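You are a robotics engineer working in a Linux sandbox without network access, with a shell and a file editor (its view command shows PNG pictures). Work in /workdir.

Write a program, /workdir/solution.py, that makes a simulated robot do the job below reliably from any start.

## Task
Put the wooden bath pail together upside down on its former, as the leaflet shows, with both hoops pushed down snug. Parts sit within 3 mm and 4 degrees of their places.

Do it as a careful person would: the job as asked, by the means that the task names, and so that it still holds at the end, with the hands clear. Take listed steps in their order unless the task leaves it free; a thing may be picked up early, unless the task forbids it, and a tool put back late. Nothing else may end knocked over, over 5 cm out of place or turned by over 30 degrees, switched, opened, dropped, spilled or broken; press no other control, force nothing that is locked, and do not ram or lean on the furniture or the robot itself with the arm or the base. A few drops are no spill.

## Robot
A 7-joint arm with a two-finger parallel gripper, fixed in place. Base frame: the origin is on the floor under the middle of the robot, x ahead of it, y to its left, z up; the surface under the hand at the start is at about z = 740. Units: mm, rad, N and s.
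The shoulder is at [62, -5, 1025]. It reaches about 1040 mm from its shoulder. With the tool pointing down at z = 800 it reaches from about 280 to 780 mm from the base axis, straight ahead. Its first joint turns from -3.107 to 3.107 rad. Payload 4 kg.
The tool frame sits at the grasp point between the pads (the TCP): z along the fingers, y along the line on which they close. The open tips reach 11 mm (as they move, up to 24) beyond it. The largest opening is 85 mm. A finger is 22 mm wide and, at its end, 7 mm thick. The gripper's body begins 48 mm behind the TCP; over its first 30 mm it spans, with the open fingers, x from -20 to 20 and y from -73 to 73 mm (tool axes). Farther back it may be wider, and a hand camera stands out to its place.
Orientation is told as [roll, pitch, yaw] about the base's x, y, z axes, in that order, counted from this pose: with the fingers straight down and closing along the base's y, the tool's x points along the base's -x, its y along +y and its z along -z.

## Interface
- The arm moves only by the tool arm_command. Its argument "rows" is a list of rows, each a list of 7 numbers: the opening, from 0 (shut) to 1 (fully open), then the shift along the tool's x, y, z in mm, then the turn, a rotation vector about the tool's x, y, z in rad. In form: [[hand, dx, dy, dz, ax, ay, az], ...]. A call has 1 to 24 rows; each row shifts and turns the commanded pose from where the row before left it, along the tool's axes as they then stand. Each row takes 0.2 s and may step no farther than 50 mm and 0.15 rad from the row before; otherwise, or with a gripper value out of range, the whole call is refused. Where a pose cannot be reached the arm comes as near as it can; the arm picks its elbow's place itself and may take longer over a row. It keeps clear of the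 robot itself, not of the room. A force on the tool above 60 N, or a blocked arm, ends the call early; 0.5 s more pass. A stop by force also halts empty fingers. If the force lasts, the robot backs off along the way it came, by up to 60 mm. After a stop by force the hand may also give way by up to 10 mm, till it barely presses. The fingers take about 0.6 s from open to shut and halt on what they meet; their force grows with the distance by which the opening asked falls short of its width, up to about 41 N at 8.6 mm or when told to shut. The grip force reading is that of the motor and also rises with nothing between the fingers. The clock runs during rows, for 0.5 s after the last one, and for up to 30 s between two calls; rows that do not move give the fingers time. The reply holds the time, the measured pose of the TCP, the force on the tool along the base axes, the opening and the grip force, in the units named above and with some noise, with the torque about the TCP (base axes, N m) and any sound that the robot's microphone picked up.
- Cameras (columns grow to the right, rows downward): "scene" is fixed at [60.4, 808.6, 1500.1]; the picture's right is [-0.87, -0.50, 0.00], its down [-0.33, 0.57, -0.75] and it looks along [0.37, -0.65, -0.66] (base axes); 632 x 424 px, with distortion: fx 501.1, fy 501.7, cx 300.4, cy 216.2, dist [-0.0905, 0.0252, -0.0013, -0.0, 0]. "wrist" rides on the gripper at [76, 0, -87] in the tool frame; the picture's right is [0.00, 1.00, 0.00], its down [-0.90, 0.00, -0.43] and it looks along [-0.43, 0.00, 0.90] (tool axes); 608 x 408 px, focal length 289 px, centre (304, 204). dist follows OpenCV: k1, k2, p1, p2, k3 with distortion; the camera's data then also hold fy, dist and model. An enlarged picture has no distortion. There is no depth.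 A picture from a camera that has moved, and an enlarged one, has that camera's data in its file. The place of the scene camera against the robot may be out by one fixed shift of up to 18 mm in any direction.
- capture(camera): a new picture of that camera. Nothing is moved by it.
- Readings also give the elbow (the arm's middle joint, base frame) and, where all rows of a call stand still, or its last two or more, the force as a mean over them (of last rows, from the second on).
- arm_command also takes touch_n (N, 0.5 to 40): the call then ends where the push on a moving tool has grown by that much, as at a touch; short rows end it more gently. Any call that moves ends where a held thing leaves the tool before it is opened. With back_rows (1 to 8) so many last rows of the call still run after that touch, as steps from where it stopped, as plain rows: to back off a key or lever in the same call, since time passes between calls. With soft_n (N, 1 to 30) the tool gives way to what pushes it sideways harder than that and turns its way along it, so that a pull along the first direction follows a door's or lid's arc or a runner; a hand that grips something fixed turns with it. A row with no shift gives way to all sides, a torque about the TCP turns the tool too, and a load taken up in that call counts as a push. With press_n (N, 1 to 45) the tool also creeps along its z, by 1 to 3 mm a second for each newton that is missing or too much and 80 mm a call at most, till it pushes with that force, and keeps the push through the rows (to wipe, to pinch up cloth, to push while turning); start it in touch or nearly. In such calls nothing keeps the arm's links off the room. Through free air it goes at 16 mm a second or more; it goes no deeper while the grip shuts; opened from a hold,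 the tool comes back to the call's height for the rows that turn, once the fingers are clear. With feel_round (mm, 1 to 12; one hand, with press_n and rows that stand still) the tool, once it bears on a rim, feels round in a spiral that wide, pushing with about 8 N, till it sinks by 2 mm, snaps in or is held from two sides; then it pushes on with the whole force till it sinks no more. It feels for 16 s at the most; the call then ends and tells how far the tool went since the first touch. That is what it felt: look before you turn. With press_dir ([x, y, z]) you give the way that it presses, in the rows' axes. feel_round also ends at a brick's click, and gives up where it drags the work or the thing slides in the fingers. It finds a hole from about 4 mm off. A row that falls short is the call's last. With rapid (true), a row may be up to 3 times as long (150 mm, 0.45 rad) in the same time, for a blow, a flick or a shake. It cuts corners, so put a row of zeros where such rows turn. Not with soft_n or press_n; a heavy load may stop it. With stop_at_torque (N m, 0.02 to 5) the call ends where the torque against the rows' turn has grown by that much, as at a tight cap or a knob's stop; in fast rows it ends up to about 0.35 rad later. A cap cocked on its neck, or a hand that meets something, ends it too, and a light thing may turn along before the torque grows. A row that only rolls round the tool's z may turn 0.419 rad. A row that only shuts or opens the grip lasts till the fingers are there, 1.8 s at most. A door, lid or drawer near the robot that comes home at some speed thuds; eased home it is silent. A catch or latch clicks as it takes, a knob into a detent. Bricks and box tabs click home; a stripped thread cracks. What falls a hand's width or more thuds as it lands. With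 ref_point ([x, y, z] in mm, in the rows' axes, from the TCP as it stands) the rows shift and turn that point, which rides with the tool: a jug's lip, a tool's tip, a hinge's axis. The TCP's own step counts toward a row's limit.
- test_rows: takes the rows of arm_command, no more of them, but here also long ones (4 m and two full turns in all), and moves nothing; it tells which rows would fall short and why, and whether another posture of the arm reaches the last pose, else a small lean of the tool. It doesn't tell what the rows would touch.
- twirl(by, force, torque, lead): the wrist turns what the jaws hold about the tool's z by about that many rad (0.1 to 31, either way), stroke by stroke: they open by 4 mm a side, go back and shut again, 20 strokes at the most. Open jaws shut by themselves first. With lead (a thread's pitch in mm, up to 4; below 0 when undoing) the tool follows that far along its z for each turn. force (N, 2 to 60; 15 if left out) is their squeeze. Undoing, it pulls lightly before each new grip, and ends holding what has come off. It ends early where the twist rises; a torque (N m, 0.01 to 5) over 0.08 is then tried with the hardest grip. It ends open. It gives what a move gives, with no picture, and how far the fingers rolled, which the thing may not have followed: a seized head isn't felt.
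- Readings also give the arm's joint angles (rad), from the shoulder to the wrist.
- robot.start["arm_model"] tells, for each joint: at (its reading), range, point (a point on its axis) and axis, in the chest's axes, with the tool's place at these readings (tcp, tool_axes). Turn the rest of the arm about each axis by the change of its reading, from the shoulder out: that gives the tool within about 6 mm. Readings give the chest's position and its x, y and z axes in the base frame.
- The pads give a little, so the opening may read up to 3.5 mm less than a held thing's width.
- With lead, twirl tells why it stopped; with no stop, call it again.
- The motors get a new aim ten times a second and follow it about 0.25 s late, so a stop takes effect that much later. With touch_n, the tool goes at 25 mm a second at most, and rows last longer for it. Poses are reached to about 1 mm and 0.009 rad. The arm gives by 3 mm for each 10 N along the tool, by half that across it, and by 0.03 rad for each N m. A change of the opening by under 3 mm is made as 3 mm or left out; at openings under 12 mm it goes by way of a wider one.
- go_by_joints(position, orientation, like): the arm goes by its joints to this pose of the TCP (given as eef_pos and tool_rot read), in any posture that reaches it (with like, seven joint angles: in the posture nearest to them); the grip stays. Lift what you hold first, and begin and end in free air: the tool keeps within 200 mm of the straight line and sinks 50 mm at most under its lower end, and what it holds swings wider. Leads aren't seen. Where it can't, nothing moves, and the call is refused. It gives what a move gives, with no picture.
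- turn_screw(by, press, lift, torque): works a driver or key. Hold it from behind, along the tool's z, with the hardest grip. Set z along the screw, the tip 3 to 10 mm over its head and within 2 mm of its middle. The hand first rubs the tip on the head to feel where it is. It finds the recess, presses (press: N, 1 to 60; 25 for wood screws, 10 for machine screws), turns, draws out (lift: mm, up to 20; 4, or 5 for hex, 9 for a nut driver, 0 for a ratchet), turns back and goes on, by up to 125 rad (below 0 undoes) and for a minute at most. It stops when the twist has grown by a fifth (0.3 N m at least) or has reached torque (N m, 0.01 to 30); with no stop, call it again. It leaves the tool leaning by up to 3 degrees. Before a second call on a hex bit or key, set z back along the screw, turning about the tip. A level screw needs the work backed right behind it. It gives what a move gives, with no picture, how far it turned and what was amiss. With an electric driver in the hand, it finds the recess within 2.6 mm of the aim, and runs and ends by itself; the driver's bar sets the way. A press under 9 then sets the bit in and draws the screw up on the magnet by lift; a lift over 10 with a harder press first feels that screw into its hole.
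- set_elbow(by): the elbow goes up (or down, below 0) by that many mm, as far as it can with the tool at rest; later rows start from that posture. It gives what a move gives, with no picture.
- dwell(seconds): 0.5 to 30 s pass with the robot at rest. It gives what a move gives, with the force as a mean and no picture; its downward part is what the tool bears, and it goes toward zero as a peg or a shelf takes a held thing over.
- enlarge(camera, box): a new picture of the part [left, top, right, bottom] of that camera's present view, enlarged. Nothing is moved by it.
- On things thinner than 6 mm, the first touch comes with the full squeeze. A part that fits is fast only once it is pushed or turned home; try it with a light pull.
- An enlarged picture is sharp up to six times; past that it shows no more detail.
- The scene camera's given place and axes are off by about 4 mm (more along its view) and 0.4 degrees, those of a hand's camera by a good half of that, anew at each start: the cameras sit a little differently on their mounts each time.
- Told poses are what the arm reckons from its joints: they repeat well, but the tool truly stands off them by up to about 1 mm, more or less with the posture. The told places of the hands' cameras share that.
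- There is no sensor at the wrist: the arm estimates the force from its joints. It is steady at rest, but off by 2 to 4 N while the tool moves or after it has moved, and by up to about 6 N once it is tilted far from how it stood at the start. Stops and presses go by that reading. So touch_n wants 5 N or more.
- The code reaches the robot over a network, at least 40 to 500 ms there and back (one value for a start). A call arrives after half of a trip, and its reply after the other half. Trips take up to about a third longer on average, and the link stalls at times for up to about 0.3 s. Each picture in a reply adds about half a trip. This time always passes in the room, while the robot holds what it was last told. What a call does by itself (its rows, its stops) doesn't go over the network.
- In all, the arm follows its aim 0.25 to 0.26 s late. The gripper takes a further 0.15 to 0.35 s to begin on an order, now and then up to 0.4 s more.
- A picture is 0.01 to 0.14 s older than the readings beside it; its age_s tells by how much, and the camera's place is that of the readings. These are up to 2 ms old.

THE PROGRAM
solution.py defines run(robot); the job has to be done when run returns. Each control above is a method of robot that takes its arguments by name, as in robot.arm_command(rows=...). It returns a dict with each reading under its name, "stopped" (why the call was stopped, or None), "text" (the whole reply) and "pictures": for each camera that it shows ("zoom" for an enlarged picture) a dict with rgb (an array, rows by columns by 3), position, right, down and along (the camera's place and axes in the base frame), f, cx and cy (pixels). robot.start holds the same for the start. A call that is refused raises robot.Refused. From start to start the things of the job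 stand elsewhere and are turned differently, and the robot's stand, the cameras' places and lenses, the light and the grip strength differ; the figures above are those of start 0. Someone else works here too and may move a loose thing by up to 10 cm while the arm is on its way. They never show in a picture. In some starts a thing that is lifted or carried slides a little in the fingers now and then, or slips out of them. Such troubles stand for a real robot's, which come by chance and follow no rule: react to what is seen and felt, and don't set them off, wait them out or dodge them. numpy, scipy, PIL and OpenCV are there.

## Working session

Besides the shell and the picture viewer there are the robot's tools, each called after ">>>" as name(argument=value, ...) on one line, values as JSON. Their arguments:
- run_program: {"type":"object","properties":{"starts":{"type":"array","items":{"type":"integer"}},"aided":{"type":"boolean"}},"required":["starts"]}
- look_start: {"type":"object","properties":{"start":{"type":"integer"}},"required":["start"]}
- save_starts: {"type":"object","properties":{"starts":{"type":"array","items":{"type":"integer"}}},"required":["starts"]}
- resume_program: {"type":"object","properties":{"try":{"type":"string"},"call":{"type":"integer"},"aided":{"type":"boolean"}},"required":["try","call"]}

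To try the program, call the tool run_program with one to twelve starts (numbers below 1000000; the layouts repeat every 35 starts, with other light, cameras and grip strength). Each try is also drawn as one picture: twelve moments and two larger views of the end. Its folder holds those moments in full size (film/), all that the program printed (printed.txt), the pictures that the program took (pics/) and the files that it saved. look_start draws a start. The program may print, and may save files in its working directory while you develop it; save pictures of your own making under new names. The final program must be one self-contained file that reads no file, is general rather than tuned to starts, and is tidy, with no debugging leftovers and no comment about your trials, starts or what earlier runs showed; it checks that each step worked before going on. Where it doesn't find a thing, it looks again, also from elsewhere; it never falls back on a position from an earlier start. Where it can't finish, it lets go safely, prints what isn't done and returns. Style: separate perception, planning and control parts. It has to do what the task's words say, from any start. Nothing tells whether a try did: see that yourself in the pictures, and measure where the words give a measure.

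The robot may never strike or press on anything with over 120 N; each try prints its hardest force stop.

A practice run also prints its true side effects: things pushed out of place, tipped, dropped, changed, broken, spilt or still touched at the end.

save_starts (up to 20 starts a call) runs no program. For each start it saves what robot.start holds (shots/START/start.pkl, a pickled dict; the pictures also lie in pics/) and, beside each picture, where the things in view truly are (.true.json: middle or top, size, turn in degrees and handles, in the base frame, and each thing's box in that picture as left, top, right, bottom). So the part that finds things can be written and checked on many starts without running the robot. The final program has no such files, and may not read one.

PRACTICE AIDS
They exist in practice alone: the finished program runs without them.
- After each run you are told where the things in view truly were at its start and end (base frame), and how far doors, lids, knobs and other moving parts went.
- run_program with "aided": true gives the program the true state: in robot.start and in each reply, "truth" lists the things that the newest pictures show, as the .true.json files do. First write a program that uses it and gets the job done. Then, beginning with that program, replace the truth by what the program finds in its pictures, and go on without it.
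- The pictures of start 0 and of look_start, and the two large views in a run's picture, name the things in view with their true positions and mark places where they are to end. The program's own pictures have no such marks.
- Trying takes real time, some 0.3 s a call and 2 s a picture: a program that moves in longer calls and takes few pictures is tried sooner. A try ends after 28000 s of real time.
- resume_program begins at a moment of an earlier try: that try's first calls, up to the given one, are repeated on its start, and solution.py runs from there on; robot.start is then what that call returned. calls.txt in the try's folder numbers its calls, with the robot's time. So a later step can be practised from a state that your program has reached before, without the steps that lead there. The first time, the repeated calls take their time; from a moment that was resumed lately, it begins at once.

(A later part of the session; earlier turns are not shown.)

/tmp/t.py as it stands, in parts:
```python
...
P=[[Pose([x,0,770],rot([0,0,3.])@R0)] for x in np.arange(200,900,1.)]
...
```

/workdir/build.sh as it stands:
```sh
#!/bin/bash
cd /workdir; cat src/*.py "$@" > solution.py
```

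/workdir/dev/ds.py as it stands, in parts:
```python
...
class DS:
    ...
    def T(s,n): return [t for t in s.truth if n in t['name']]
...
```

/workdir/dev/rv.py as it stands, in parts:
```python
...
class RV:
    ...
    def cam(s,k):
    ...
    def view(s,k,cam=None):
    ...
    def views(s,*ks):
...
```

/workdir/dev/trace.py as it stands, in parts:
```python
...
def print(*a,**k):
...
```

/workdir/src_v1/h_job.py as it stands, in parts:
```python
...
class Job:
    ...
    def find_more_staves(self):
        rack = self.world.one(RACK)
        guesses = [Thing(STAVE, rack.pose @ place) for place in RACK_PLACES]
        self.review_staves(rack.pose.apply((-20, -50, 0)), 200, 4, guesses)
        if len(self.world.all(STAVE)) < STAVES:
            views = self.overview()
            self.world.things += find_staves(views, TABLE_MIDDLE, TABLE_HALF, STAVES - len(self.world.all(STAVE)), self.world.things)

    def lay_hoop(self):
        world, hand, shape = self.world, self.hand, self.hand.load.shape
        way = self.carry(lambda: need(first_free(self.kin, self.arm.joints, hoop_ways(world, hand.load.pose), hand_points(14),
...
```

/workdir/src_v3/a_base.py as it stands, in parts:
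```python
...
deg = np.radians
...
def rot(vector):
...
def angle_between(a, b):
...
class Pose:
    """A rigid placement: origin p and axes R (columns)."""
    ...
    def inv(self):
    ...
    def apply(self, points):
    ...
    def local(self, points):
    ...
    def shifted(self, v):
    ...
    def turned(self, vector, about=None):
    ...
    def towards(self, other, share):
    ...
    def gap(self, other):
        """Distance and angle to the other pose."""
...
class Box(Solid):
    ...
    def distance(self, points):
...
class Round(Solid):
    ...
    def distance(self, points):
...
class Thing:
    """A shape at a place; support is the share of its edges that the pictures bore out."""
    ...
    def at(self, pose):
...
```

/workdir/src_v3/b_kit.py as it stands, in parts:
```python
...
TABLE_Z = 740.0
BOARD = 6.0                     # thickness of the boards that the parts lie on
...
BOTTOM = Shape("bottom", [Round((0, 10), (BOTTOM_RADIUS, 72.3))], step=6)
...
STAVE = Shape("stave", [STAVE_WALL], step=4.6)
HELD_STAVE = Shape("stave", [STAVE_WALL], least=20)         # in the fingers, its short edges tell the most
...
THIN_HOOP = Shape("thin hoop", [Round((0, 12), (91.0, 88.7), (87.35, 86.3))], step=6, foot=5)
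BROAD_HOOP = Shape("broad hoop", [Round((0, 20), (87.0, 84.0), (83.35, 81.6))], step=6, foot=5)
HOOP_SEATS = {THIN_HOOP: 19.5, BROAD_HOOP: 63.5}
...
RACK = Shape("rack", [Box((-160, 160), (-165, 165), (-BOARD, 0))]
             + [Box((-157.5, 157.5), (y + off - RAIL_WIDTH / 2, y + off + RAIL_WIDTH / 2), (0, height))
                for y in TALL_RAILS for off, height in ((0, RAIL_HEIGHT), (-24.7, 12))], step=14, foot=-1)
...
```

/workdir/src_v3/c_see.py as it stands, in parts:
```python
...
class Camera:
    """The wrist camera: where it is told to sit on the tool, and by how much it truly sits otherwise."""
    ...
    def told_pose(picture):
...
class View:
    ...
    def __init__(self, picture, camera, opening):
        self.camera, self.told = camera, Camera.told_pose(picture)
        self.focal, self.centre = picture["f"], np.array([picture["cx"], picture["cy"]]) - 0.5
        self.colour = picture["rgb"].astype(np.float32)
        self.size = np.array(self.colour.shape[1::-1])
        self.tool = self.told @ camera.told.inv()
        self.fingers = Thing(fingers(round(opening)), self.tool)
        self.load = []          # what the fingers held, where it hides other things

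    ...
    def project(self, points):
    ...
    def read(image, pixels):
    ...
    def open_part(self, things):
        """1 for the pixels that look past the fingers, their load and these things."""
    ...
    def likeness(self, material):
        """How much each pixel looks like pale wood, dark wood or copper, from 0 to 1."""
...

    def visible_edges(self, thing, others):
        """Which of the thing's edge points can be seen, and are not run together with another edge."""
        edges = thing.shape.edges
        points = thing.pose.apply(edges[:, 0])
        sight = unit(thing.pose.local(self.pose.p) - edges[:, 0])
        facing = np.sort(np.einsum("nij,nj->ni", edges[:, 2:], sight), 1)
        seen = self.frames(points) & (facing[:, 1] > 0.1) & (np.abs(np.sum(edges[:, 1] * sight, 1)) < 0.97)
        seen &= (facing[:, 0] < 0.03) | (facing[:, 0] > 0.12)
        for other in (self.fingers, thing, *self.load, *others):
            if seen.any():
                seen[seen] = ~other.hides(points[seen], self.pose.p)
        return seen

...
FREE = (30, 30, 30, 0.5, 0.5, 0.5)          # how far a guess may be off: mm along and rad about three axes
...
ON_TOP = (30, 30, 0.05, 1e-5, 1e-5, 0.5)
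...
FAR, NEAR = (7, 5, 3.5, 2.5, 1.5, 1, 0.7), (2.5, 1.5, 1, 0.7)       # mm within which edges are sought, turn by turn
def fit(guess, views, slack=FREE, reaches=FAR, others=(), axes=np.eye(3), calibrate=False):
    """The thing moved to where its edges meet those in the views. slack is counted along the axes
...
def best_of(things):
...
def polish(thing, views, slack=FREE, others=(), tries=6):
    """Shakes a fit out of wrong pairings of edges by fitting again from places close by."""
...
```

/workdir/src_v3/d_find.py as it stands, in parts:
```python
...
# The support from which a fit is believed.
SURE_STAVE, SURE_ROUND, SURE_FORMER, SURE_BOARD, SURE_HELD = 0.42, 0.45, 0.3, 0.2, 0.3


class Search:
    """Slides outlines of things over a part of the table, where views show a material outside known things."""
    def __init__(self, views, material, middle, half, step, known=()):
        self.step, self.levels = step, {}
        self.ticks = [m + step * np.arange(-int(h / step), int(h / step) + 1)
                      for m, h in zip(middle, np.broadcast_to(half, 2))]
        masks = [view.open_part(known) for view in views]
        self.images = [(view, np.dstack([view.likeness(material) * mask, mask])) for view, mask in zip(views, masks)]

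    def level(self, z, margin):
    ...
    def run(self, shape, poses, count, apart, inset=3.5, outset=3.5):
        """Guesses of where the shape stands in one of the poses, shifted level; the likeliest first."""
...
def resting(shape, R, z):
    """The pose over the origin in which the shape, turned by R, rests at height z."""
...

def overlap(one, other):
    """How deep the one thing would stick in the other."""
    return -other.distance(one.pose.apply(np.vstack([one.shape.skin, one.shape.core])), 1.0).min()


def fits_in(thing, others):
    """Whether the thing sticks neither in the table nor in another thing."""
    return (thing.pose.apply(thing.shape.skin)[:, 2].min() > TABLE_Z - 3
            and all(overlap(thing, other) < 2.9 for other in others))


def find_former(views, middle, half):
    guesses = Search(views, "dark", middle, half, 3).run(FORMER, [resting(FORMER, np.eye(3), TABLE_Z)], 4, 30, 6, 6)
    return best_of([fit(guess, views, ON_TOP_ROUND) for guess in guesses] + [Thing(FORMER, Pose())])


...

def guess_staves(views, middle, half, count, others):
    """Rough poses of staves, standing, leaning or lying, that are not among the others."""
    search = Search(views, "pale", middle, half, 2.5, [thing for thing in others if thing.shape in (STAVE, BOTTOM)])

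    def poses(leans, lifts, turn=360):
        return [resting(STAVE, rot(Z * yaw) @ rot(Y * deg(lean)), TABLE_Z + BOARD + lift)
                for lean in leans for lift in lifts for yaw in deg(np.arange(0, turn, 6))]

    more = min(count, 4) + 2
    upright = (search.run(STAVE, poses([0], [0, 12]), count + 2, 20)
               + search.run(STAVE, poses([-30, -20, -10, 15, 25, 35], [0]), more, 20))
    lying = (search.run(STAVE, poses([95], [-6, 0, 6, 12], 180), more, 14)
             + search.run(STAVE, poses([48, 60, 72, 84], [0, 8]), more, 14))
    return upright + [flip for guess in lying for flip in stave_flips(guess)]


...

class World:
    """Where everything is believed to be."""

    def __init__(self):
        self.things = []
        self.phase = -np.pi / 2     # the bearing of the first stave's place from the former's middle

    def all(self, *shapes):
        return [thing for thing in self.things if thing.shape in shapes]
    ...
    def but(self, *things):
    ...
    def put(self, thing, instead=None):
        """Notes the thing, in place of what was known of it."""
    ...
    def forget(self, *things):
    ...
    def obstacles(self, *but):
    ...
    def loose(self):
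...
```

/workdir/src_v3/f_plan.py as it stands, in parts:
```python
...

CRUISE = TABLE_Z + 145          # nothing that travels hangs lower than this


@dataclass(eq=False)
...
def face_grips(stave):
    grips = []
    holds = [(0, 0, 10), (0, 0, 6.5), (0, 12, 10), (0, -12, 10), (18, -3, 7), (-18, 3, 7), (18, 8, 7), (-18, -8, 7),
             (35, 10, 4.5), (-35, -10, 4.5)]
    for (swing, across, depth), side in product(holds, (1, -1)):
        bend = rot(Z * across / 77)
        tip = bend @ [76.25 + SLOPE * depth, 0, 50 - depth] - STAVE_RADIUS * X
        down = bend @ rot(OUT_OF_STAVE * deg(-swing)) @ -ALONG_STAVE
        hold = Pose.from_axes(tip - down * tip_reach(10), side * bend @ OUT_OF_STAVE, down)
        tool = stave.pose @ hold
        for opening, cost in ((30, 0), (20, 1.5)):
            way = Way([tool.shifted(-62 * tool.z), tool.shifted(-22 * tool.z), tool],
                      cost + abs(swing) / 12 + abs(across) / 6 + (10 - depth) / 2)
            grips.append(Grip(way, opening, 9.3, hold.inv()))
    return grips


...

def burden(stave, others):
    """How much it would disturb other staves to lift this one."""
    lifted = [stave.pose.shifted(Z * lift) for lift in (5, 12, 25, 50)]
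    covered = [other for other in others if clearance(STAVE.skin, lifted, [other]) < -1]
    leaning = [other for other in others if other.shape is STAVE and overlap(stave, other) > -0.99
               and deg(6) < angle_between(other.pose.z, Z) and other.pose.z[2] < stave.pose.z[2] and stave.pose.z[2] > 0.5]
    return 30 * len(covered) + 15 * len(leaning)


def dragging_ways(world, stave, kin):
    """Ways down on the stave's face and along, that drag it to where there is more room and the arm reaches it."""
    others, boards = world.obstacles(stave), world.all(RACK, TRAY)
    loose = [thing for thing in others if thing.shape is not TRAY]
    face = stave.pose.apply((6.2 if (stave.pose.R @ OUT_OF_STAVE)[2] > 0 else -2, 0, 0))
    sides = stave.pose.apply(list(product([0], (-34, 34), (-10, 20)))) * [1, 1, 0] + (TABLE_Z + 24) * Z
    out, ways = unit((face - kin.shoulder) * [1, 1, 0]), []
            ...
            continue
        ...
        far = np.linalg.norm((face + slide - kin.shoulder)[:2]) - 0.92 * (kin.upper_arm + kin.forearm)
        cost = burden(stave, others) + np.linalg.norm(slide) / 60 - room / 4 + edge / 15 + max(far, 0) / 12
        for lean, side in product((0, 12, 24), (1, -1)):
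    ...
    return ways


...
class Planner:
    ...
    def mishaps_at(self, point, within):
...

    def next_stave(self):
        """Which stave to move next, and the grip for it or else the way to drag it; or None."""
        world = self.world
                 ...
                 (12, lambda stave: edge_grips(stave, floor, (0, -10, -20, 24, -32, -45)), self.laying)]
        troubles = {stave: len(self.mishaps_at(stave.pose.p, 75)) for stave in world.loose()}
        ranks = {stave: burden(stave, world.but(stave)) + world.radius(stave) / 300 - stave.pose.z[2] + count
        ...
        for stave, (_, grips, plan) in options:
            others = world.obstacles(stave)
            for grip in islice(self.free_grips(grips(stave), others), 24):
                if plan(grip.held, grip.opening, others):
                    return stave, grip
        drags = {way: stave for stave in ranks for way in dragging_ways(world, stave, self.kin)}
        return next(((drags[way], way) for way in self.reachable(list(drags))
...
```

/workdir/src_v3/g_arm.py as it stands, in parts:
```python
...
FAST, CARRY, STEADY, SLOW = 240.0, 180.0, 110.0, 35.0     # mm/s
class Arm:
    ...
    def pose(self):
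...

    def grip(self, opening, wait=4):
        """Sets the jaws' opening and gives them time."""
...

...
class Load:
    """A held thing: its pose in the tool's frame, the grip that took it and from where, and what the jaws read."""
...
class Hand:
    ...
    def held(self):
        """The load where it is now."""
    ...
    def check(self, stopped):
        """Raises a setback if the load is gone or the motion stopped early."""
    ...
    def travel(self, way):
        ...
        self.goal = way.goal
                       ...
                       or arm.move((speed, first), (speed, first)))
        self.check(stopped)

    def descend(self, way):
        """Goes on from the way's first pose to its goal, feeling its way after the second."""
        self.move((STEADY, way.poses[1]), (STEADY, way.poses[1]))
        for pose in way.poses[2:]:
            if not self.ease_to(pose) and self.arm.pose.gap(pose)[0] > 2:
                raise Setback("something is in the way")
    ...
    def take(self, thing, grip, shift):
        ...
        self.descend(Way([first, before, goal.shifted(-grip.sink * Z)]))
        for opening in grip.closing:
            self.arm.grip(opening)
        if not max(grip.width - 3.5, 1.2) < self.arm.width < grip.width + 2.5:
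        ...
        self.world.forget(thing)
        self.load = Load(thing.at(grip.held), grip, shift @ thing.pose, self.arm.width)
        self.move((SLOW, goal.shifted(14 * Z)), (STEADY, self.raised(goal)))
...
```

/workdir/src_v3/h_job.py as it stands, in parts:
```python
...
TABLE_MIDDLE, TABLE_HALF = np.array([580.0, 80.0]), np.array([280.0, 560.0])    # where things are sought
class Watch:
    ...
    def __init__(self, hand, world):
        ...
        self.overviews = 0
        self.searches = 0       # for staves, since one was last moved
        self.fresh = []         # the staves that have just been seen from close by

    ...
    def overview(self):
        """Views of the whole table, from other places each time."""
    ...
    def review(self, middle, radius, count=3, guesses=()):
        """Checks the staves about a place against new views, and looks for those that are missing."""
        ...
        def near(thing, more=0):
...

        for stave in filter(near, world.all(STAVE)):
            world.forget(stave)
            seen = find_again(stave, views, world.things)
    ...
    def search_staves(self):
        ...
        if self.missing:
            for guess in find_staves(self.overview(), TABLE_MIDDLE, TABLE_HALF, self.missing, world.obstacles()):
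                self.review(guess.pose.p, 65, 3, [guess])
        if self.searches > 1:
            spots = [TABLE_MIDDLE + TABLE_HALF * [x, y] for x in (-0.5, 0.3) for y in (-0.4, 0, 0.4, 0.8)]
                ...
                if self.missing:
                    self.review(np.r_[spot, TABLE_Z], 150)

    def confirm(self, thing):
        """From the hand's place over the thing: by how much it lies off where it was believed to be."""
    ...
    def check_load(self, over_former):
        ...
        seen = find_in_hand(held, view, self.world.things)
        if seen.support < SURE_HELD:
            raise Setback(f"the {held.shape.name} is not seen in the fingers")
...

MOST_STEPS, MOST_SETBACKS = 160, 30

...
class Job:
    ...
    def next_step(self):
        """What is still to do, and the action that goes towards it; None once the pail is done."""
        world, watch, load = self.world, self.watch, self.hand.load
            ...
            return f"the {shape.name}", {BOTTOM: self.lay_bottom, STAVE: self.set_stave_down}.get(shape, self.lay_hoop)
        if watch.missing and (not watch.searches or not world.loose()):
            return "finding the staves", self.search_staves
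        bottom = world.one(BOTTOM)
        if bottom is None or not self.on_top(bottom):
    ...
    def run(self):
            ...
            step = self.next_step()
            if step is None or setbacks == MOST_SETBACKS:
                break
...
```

```bash
cd /workdir && cat > dev/sub.py <<'EOF'
def sub(f, old, new):
    f='/workdir/src/'+f; s=open(f).read(); assert s.count(old)==1,(f,s.count(old),old[:60]); open(f,'w').write(s.replace(old,new))
def between(f, a, b, new):
    f='/workdir/src/'+f; s=open(f).read(); assert s.count(a)==1,(f,a); i=s.index(a); j=s.index(b,i+1); open(f,'w').write(s[:i]+new+s[j:])
EOF
cat > /tmp/e.py <<'EOF'
exec(open('/workdir/dev/sub.py').read())
# --- pictures
sub('c_see.py','''        self.camera, self.told = camera, Camera.told_pose(picture)
''','''        self.camera, self.told, self.opening = camera, Camera.told_pose(picture), opening
''')
sub('c_see.py','''    def visible_edges(self''','''    def material(self, material, things=()):
        """Two layers: the likeness of what is seen past the fingers and the things, and 1 for those pixels."""
        mask = self.open_part(things)
        return np.dstack([self.likeness(material) * mask, mask])

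    @cached_property
    def pale_wood(self):
        return self.material("pale")

    def visible_edges(self''')
sub('d_find.py','''        masks = [view.open_part(known) for view in views]
        self.images = [(view, np.dstack([view.likeness(material) * mask, mask])) for view, mask in zip(views, masks)]
''','''        self.images = [(view, view.material(material, known)) for view in views]
''')
sub('d_find.py','''SURE_STAVE, SURE_ROUND, SURE_FORMER, SURE_BOARD, SURE_HELD = 0.42, 0.45, 0.3, 0.2, 0.3
''','''SURE_STAVE, LIKELY_STAVE, SURE_ROUND, SURE_FORMER, SURE_BOARD = 0.53, 0.36, 0.45, 0.3, 0.2
SURE_HELD = {STAVE: 0.45, BOTTOM: 0.45, THIN_HOOP: 0.3, BROAD_HOOP: 0.3}
''')
between('d_find.py','def overlap(one, other)','def find_former','''def overlap(one, other):
    """How deep the one thing would stick in the other."""
    return -other.distance(one.pose.apply(np.vstack([one.shape.skin, one.shape.core])), 1.0).min()


def depth_in(thing, others):
    """How deep the thing would stick in the table or in one of the others."""
    return max([TABLE_Z - thing.pose.apply(thing.shape.skin)[:, 2].min()] + [overlap(thing, other) for other in others])


def fits_in(thing, others):
    return depth_in(thing, others) < 2.9


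''')
between('d_find.py','def guess_staves','class World','''def judged(stave, views, others):
    """The fitted stave, with less support where no pale wood shows at its top or it would stick in something."""
    points = stave.pose.apply(STAVE.core)
    top = points[None, points[:, 2] > points[:, 2].max() - 6]
    pale, shown = 3 + sum(view.read(view.pale_wood, view.project(top)).sum((0, 1)) for view in views)
    sunk = max(depth_in(stave, others) - 1.2, 0)
    return Thing(STAVE, stave.pose, stave.support * min(pale / shown / 0.6, 1) - 0.1 * sunk)


def settle_stave(stave, views, others):
    """The best fit about the stave. It may be flipped, and one that is not upright may lie slid or rolled, too."""
    jolts = [(0, 0)] if stave.pose.z[2] > 0.95 else [(0, 0), (12, 0), (-12, 0), (0, 0.16), (0, -0.16)]
    best = Thing(STAVE, stave.pose)
    for _ in range(3):
        fits = [fit(flip.at(flip.pose @ Pose(along * Z, rot(roll * Z))), views, FREE, FAR[1:], others)
                for flip in stave_flips(best) for along, roll in jolts]
        seen = max(fits, key=lambda seen: judged(seen, views, others).support)
        before, best = best, best_of([best] + [judged(one, views, others)
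                                               for one in (seen, polish(seen, views, FREE, others, 3))])
        if best.support < before.support + 0.04 or best.support > 0.8:
            break
    return best


def guess_staves(views, middle, half, count, others):
    """Rough poses of staves that are not among the others: standing, leaning, lying flat or on a long edge."""
    search = Search(views, "pale", middle, half, 2.5, [thing for thing in others if thing.shape in (STAVE, BOTTOM)])

    def poses(leans, lifts, rolls=(0,), turn=360):
        return [resting(STAVE, rot(Z * deg(yaw)) @ rot(Y * deg(lean)) @ rot(Z * deg(roll)), TABLE_Z + BOARD + lift)
                for lean, lift, roll, yaw in product(leans, lifts, rolls, range(0, turn, 6))]

    more = min(count, 4) + 2
    upright = (search.run(STAVE, poses([0], [0, 12]), count + 2, 20)
               + search.run(STAVE, poses([-30, -20, -10, 15, 25, 35], [0]), more, 20))
    lying = (search.run(STAVE, poses([95], [-6, 0, 6, 12, 21, 30], turn=180), more, 14)
             + search.run(STAVE, poses([48, 60, 72, 84], [0, 8]), more, 14)
             + search.run(STAVE, poses([90], [0], [-90, -60, -35, 35, 60], 180), more, 14))
    return upright + [flip for guess in lying for flip in stave_flips(guess)]


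def sift_staves(guesses, views, count, others, sure):
    """Up to count staves that the views bear out, fitted from the guesses."""
    fits, found, failures = [fit(guess, views, FREE, FAR, others) for guess in guesses], [], 0
    while len(found) < count and failures < 3:
        around = (*found, *others)
        fits = [stave for stave in fits if stave.support > 0.25 and depth_in(stave, around) < 6]
        if not fits:
            break
        first = max(fits, key=lambda stave: judged(stave, views, around).support)
        fits.remove(first)
        stave = settle_stave(first, views, around)
        if stave.support > sure and fits_in(stave, around):
            found.append(stave)
            fits = [fit(other, views, FREE, NEAR, (stave, *around)) if 15 < other.pose.gap(stave.pose)[0] < 110
                    else other for other in fits]
        else:
            failures += 1
    return found


def find_staves(views, middle, half, count, others, guesses=(), sure=SURE_STAVE):
    """Up to count staves; each one that is found makes the search for the rest easier."""
    found = sift_staves(guesses, views, count, others, sure)
    while len(found) < count:
        around, missing = (*found, *others), count - len(found)
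        more = sift_staves(guess_staves(views, middle, half, missing, around), views, missing, around, sure)
        if not more:
            break
        found += more
    return found


def find_again(stave, views, others):
    """The stave as new views show it, or None. It is believed to have moved only if that fits clearly better."""
    firm = judged(fit(stave, views, (1, 1, 0.5, 0.01, 0.01, 0.02), NEAR, others), views, others)
    free = judged(polish(fit(stave, views, FREE, FAR[2:], others), views, FREE, others, 2), views, others)
    upright = stave.pose.z[2] > 0.99
    if not upright:
        free = best_of([free, settle_stave(free, views, others)])
    if free.support > max(firm.support + 0.06, SURE_STAVE) and fits_in(free, others):
        return free
    return firm if firm.support > (LIKELY_STAVE if upright else SURE_STAVE) else None


def find_board_again(board, views, others):
    """The board as new views show it; it is believed to have moved only if that fits clearly better."""
    firm = fit(board, views, (0.5, 0.5, *ON_TOP[2:5], 0.003), NEAR, others)
    free = best_of([fit(board, views, ON_TOP, reaches, others) for reaches in (FAR, (22, 16, 11, *FAR))])
    return free if free.support > max(firm.support + 0.1, 0.4) else board


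def find_in_hand(held, view, others):
    """The held thing as the view shows it; it may have slid or turned between the pads."""
    guess = Thing(HELD_STAVE if held.shape is STAVE else held.shape, held.pose)
    axes, pads = view.tool.R, view.tool.apply(17 * Z)
    firm = fit(guess, [view], (0.4, 0.3, 0.4, 0.006, 0.006, 0.006), NEAR, others, axes)
    widest = 100 if held.shape is BOTTOM else 32 if view.opening > 30 else 16
    slid = [fit(guess.at(held.pose.turned(view.tool.y * turn, pads).shifted(view.tool.z * out)),
                [view], (4, 0.6, 4, 0.03, 0.06, 0.02), FAR[2:], others, axes)
            for turn, out in product(deg(np.arange(-widest, widest + 1, 4)), (0, 4))]

    def merit(seen):
        slide, turn = np.linalg.norm(seen.pose.apply(held.pose.local(pads)) - pads), seen.pose.gap(held.pose)[1]
        return (seen.support - 0.5 * min(turn, 0.25) - 0.12 * turn / deg(widest) - 0.012 * slide
                - 0.04 * (seen is not firm))

    seen = max([firm, *slid], key=merit)
    return Thing(held.shape, seen.pose, seen.support)


''')
# --- planning
sub('f_plan.py','''    holds = [(0, 0, 10), (0, 0, 6.5), (0, 12, 10), (0, -12, 10), (18, -3, 7), (-18, 3, 7), (18, 8, 7), (-18, -8, 7),
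             (35, 10, 4.5), (-35, -10, 4.5)]
''','''    slanted = [(0, 12, 10), (18, -3, 7), (18, 8, 7), (35, 10, 4.5), (55, 17, 4.5), (70, 15.5, 8)]
    holds = [(0, 0, 10), (0, 0, 6.5), *slanted, *((-swing, -across, depth) for swing, across, depth in slanted)]
''')
between('f_plan.py','''        troubles = {stave''','''            others = world.obstacles(stave)
            for grip''','''        ranks = {stave: self.rank(stave) for stave in world.loose()}
        astray = [stave for stave in ranks if stave.pose.z[2] < 0.95 or world.radius(stave) < BESIDE_FORMER]
        options = [*product(ranks, means[:1]), *product(astray, means[1:])]
        for stave, (_, grips, plan) in sorted(options, key=lambda option: ranks[option[0]] + option[1][0]):
''')
sub('f_plan.py','''        drags = {way: stave for stave in ranks for way''','''        drags = {way: stave for stave in astray if stave.pose.z[2] < 0.5 for way''')
sub('f_plan.py','''    def next_stave(self):''','''    def rank(self, stave):
        """Lower for a stave that is better moved first: one beside the former, or one that is free and near."""
        world, radius = self.world, self.world.radius(stave)
        return (burden(stave, world) + len(self.mishaps_at(stave.pose.p, 75)) + radius / 300 - stave.pose.z[2]
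                - 12 * (radius < BESIDE_FORMER))

    def next_stave(self):''')
sub('f_plan.py','''def burden(stave, others):
    """How much it would disturb other staves to lift this one."""
''','''def burden(stave, world):
    """How much it would disturb loose staves and hoops to lift this stave."""
    others = [thing for thing in world.loose() + world.all(*HOOP_SEATS) if thing is not stave]
''')
sub('f_plan.py','cost = burden(stave, others) +','cost = burden(stave, world) +')
sub('f_plan.py','''nothing that travels hangs lower than this
''','''nothing that travels hangs lower than this
BESIDE_FORMER = 135.0           # a stave nearer than this to the former's middle may be in the way
''')
# --- control
sub('g_arm.py','''    def grip(self, opening''','''    def settle(self):
        """At rest in free air: draws the aim towards the measured pose, as the rows' small errors add up."""
        self.aim = self.aim.towards(self.pose, 0.6)

    def grip(self, opening''')
sub('g_arm.py','''        self.check(stopped)

    def descend''','''        self.check(stopped)
        arm.settle()

    def descend''')
sub('g_arm.py','''(STEADY, way.poses[1]), (STEADY, way.poses[1]))
''','''(STEADY, way.poses[1]), (STEADY, way.poses[1]))
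        self.arm.settle()
''')
sub('g_arm.py','''        for opening in grip.closing:
''','''        held = grip.held.shifted(-goal.local(self.arm.pose.p) * [1, 0, 1])
        for opening in grip.closing:
''')
sub('g_arm.py','Load(thing.at(grip.held)','Load(thing.at(held)')
# --- job
sub('h_job.py','''        self.searches = 0       # for staves, since one was last moved
''','''        self.searches = 0       # for staves, one after another
        self.unfound = 0        # how many staves the last search left missing
''')
sub('h_job.py','''        for stave in filter(near, world.all(STAVE)):
''','''        rack = world.one(RACK)
        if near(rack, 160):
            world.put(find_board_again(rack, views, world.but(rack)))
        for stave in filter(near, world.all(STAVE)):
''')
sub('h_job.py','''            for guess in find_staves(self.overview(), TABLE_MIDDLE, TABLE_HALF, self.missing, world.obstacles()):
                self.review(guess.pose.p, 65, 3, [guess])
''','''            views = self.overview()
            for guess in find_staves(views, TABLE_MIDDLE, TABLE_HALF, self.missing, world.obstacles(), (), LIKELY_STAVE):
                if self.missing:
                    self.review(guess.pose.p, 65, 3, [guess])
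''')
sub('h_job.py','''                    self.review(np.r_[spot, TABLE_Z], 150)
''','''                    self.review(np.r_[spot, TABLE_Z], 150)
        self.unfound = self.missing
''')
sub('h_job.py','seen.support < SURE_HELD:','seen.support < SURE_HELD[held.shape]:')
sub('h_job.py','''        if watch.missing and (not watch.searches or not world.loose()):
            return "finding the staves", self.search_staves
''','''        watch.unfound = min(watch.unfound, watch.missing)
        if watch.missing > watch.unfound or watch.missing and not world.loose():
            return "finding the staves", self.search_staves if watch.searches < MOST_SEARCHES else None
''')
sub('h_job.py','MOST_STEPS, MOST_SETBACKS = 160, 30','MOST_STEPS, MOST_SETBACKS, MOST_SEARCHES = 160, 30, 4')
sub('h_job.py','''            if step is None or setbacks == MOST_SETBACKS:''','''            if step is None or step[1] is None or setbacks == MOST_SETBACKS:''')
sub('h_job.py','''"""What is still to do, and the action that goes towards it; None once the pail is done."""''','''"""What is still to do, and the action that goes towards it if there is one; None once the pail is done."""''')
EOF
python /tmp/e.py && ./build.sh dev/trace.py && python -c "import solution" && python dev/t8.py "[3,5,9,10,19,20,21,25,26,29,33]" 2>&1 | cut -c1-200
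```

```text
3 B 0.2 True s s s s s s s s [E88 c1.9] s drag[  0. -60.] [E95 c3.9] s H 0.1 True H 0.2 True pppp pppp [120, -30, -120] 3s
5 B 0.4 True s s s s s s s [E73 c0.5] s [E84 c3.2] s [Elay94 c1.2] [E95 c2.6] s H 0.1 True H 0.2 True pppp pppp [120, -30, -120] 6s
9 B 0.5 True s s s s s s s [E95 c4.2] s [E80 c1.2] s [E95 c3.4] s H 0.1 True H 0.2 True pppp pppp [90, -60, -150] 3s
10 B 0.4 True s s s s s s s s [Elay86 c4.2] [E85 c0.3] s [Elay95 c4.8] [E95 c1.6] s H 0.1 True H 0.9 True pppp pppp [120, -60, -150] 5s
19 B 0.4 True s s s s s s s s s drag[  0. -60.] [E95 c3.6] s H 2.7 True H 0.2 True -ppp -ppp [150, -60, -120] 3s
20 B 0.4 True s s s s s s s [E94 c2.7] s [E62 c1.2] s [E96 c3.9] s H 1.4 True H 0.2 True pppp pppp [150, -60, 60] 3s
21 B 0.4 True s s s s s s s s [E96 c3.0] s [Elay86 c2.0] [E85 c0.6] s H 0.1 True H 0.2 True pppp pppp [120, -60, -150] 5s
25 B 0.3 True s s s s s s s s s28 [Elay95 c2.6] [E95 c2.6] s H 0.3 True H 0.2 True pppp pppp [120, -30, -120] 5s
26 B 0.2 True s s s s s [Elay94 c6.0] [E95 c3.0] s [Elay95 c7.4] [E95 c3.3] s s s16 s H 0.2 True H 0.1 True pppp pppp [150, -60, 60] 5s
29 B 0.2 True s s s s s s [Elay96 c1.8] [E85 c0.4] s [Elay88 c0.4] [E95 c0.7] s [Elay95 c4.1] [E95 c2.8] s STUCK1 H 0.8 True H 0.1 True pppp pppp [150, -30, -120] 13s
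33 B 0.5 True s s s s s s s [Elay77 c0.3] [E79 c0.3] s [E85 c0.3] s [E95 c5.4] s H 0.1 True H 0.2 True pppp pppp [120, -30, -120] 6s
```

```bash
cd /workdir && cat > dev/p3.py <<'EOF'
exec(open('/workdir/dev/rv.py').read().split("if __name__")[0])
import re
cases=[]
for d in sorted(sum([glob.glob(f'/workdir/runs/{g}') for g in sys.argv[2].split(',')],[])):
    L=open(d+'/trace.txt').read()
    if not re.search('== review',L): continue
    r=RV(d.split('/')[-1]); seen=set()
    for k in [int(m) for m in re.findall(r'== review call \d+ pic (\d+)',L)]:
        if k+4>len(r.d) or r.d[k]['load']: continue
        c=r.cam(k); P=[Pose(*r.d[k+j]['told']) for j in range(3)]; S=[(p@c.told.inv()).R@c.sight for p in P]
        hits=np.array([p.p+s*(775-p.p[2])/s[2] for p,s in zip(P,S)]); mid=hits.mean(0); rad=np.linalg.norm(P[0].p-hits[0])-230
        if np.ptp(hits,axis=0).max()>5 or rad>140: continue
        tr={tuple(x['centre']):x for j in range(3) for x in r.d[k+j]['truth'] if 'pail stave' in x['name'] and x['tilt']>8 and np.linalg.norm((x['centre']-mid)[:2])<rad}
        new=[t for t in tr if tuple(np.round(np.array(t)/3)) not in seen]
        if new:
            seen|={tuple(np.round(np.array(t)/3)) for t in tr}; cases.append((d.split('/')[-1],k,r,mid,rad,list(tr.values())))
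n=bad=0; T=[]
for name,k,r,mid,rad,tr in cases[int(sys.argv[1])::2]:
    vs=r.views(k,k+1,k+2); w=r.world(k+3); allt=np.array([x['centre'] for j in range(3) for x in r.d[k+j]['truth'] if 'pail stave' in x['name']])
    w.forget(*[s for s in w.all(STAVE) if s.pose.z[2]<0.99 and np.linalg.norm((s.pose.p-mid)[:2])<rad+20 or np.linalg.norm(allt-s.pose.p,axis=1).min()>4 and np.linalg.norm((s.pose.p-mid)[:2])<rad+20])
    t0=time.time(); F=find_staves(vs,mid[:2],rad,len(tr)+1,w.obstacles()); T.append(time.time()-t0); o=[]
    for x in tr:
        n+=1; f=min(F,key=lambda f:np.linalg.norm(f.pose.p-x['centre'])) if F else None
        e=np.linalg.norm(f.pose.p-x['centre']) if f else 99; dt=np.degrees(angle_between(f.pose.z,Z))-x['tilt'] if f else 0
        if e>2.6 or abs(dt)>3: bad+=1; o.append(f"BAD t{x['tilt']} z{x['centre'][2]:.0f} e{e:.1f} dt{dt:.0f} s{f.support if f else 0:.2f}")
        elif f.support<0.6: o.append(f'low{f.support:.2f}')
    o+=[f'EXTRA{f.pose.p.round()} s{f.support:.2f}' for f in F if np.linalg.norm(allt-f.pose.p,axis=1).min()>12]
    if o: print(name,k,*o,flush=True)
print(n,bad,np.mean(T),np.max(T))
EOF
(timeout 560 python dev/p3.py 0 "021_*,022_*" > /tmp/o0 2>&1 & timeout 560 python dev/p3.py 1 "021_*,022_*" > /tmp/o1 2>&1; wait); cat /tmp/o0 /tmp/o1
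```

```text
022_start19 94 BAD t91 z771 e3.4 dt0 s0.55
022_start19 236 BAD t47 z787 e99.0 dt0 s0.00 BAD t90 z770 e99.0 dt0 s0.00
022_start19 272 BAD t62 z778 e99.0 dt0 s0.00 BAD t90 z770 e99.0 dt0 s0.00
022_start20 81 low0.57
36 5 8.656365871429443 12.745374202728271
022_start19 140 BAD t90 z771 e115.9 dt5 s0.77
022_start19 259 BAD t90 z770 e161.4 dt5 s0.78
022_start19 333 BAD t62 z778 e99.0 dt0 s0.00 BAD t90 z770 e99.0 dt0 s0.00
34 4 9.323088908195496 12.496981382369995
```

```bash
cd /workdir && python dev/rv.py 022_start19 "[236,237,238,272,273,274]" 3 520
```

```text
(no output)
```

View /workdir/v/a.png

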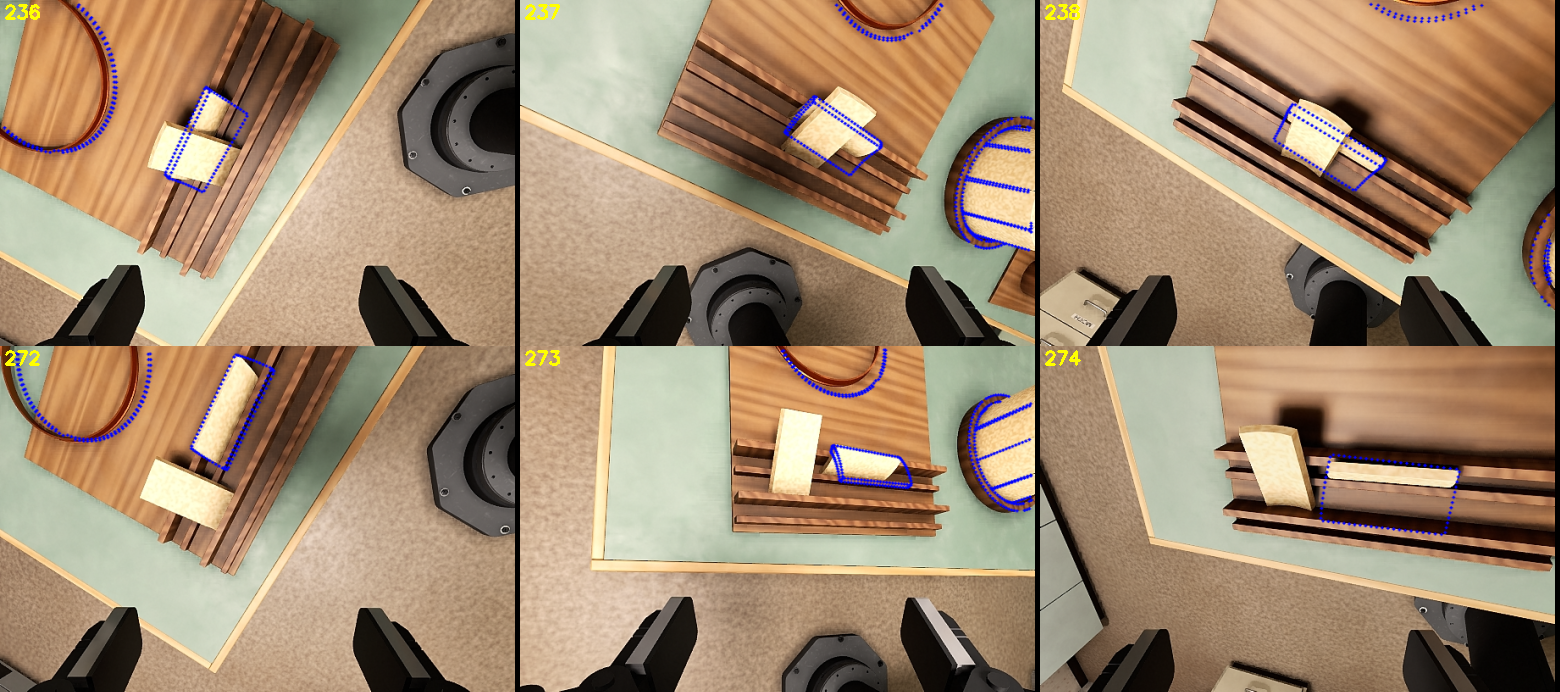

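```bash
cd /workdir && sed -i 's/    t0=time.time(); F=find_staves/    rk=w.one(RACK); rk2=w.put(find_board_again(rk,vs,w.but(rk))); (rk2 is rk or print(name,k,"rack moved",rk2.pose.p-rk.pose.p,round(rk2.support,2),[rk2.pose.p[:2]-x["centre"][:2] for x in r.d[k]["truth"] if "rack" in x["name"]]))\n    t0=time.time(); F=find_staves/' dev/p3.py
(timeout 560 python dev/p3.py 0 "021_*,022_*" > /tmp/o0 2>&1 & timeout 560 python dev/p3.py 1 "021_*,022_*" > /tmp/o1 2>&1; wait); cat /tmp/o0 /tmp/o1
```

```text
022_start19 94 rack moved [14.28  9.7   0.  ] 0.63 [array([ 0.96, -0.51])]
022_start19 236 rack moved [11.87 10.05  0.  ] 0.61 [array([ 0.55, -0.16])]
022_start19 272 BAD t62 z778 e99.0 dt0 s0.00 BAD t90 z770 e99.0 dt0 s0.00
022_start20 81 low0.57
36 2 8.00160063466718 12.072800874710083
022_start19 140 rack moved [14.1   9.21  0.  ] 0.62 [array([ 0.79, -1.  ])]
022_start19 259 rack moved [17.64 13.74 -0.  ] 0.59 [array([ 1.32, -0.46])]
022_start19 267 rack moved [17.56 13.47 -0.01] 0.57 [array([ 1.24, -0.73])]
022_start19 333 rack moved [13.03 13.81 -0.  ] 0.6 [array([ 1.71, -0.4 ])]
34 0 8.31846505800883 12.216983795166016
```

```bash
cd /workdir && cat > /tmp/e.py <<'EOF'
exec(open('/workdir/dev/sub.py').read())
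sub('d_find.py','''    free = best_of([fit(board, views, ON_TOP, reaches, others) for reaches in (FAR, (22, 16, 11, *FAR))])
    return free if free.support > max(firm.support + 0.1, 0.4) else board
''','''    if firm.support > 0.45:
        return board
    free = best_of([fit(board.at(board.pose @ Pose((x, y, 0))), views, ON_TOP, FAR, others)
                    for x, y in product((-20, 0, 20), range(-24, 25, 8))])
    return free if free.support > max(firm.support + 0.1, 0.4) else board
''')
EOF
python /tmp/e.py; (timeout 560 python dev/p3.py 0 "022_start19,021_start5,021_start2" > /tmp/o0 2>&1 & timeout 560 python dev/p3.py 1 "022_start19,021_start5,021_start2" > /tmp/o1 2>&1; wait); cat /tmp/o0 /tmp/o1;  (python dev/h1.py edge 022 | tail -1 & python dev/h1.py face 022 | tail -1; wait)
```

```text
022_start19 140 rack moved [14.1   9.21  0.  ] 0.62 [array([ 0.79, -0.99])]
022_start19 259 rack moved [17.66 13.74  0.  ] 0.59 [array([ 1.34, -0.46])]
022_start19 267 rack moved [17.58 13.46 -0.01] 0.57 [array([ 1.27, -0.75])]
022_start19 333 rack moved [13.03 13.81 -0.  ] 0.6 [array([ 1.71, -0.4 ])]
10 0 8.432036280632019 12.204133749008179
022_start19 94 rack moved [14.28  9.7   0.  ] 0.63 [array([ 0.96, -0.5 ])]
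022_start19 236 rack moved [11.87 10.05  0.  ] 0.62 [array([ 0.55, -0.16])]
022_start19 262 rack moved [17.36 13.63 -0.01] 0.62 [array([ 1.04, -0.58])]
022_start19 272 rack moved [18.01 13.98  0.01] 0.5 [array([ 1.69, -0.23])]
11 0 9.373204231262207 12.113640785217285
37 mean [ 1.36  1.22  0.78  0.95  3.77  6.26 43.44  0.15] bad [0.08 0.14 0.3  1.  ]
102 mean [2.07 1.55 0.8  1.47 1.82 3.48 2.32 0.25] bad [0.11 0.16 0.2  0.12]
```

```bash
cd /workdir && ./build.sh dev/trace.py && python -c "import solution"
```

```text
(no output)
```

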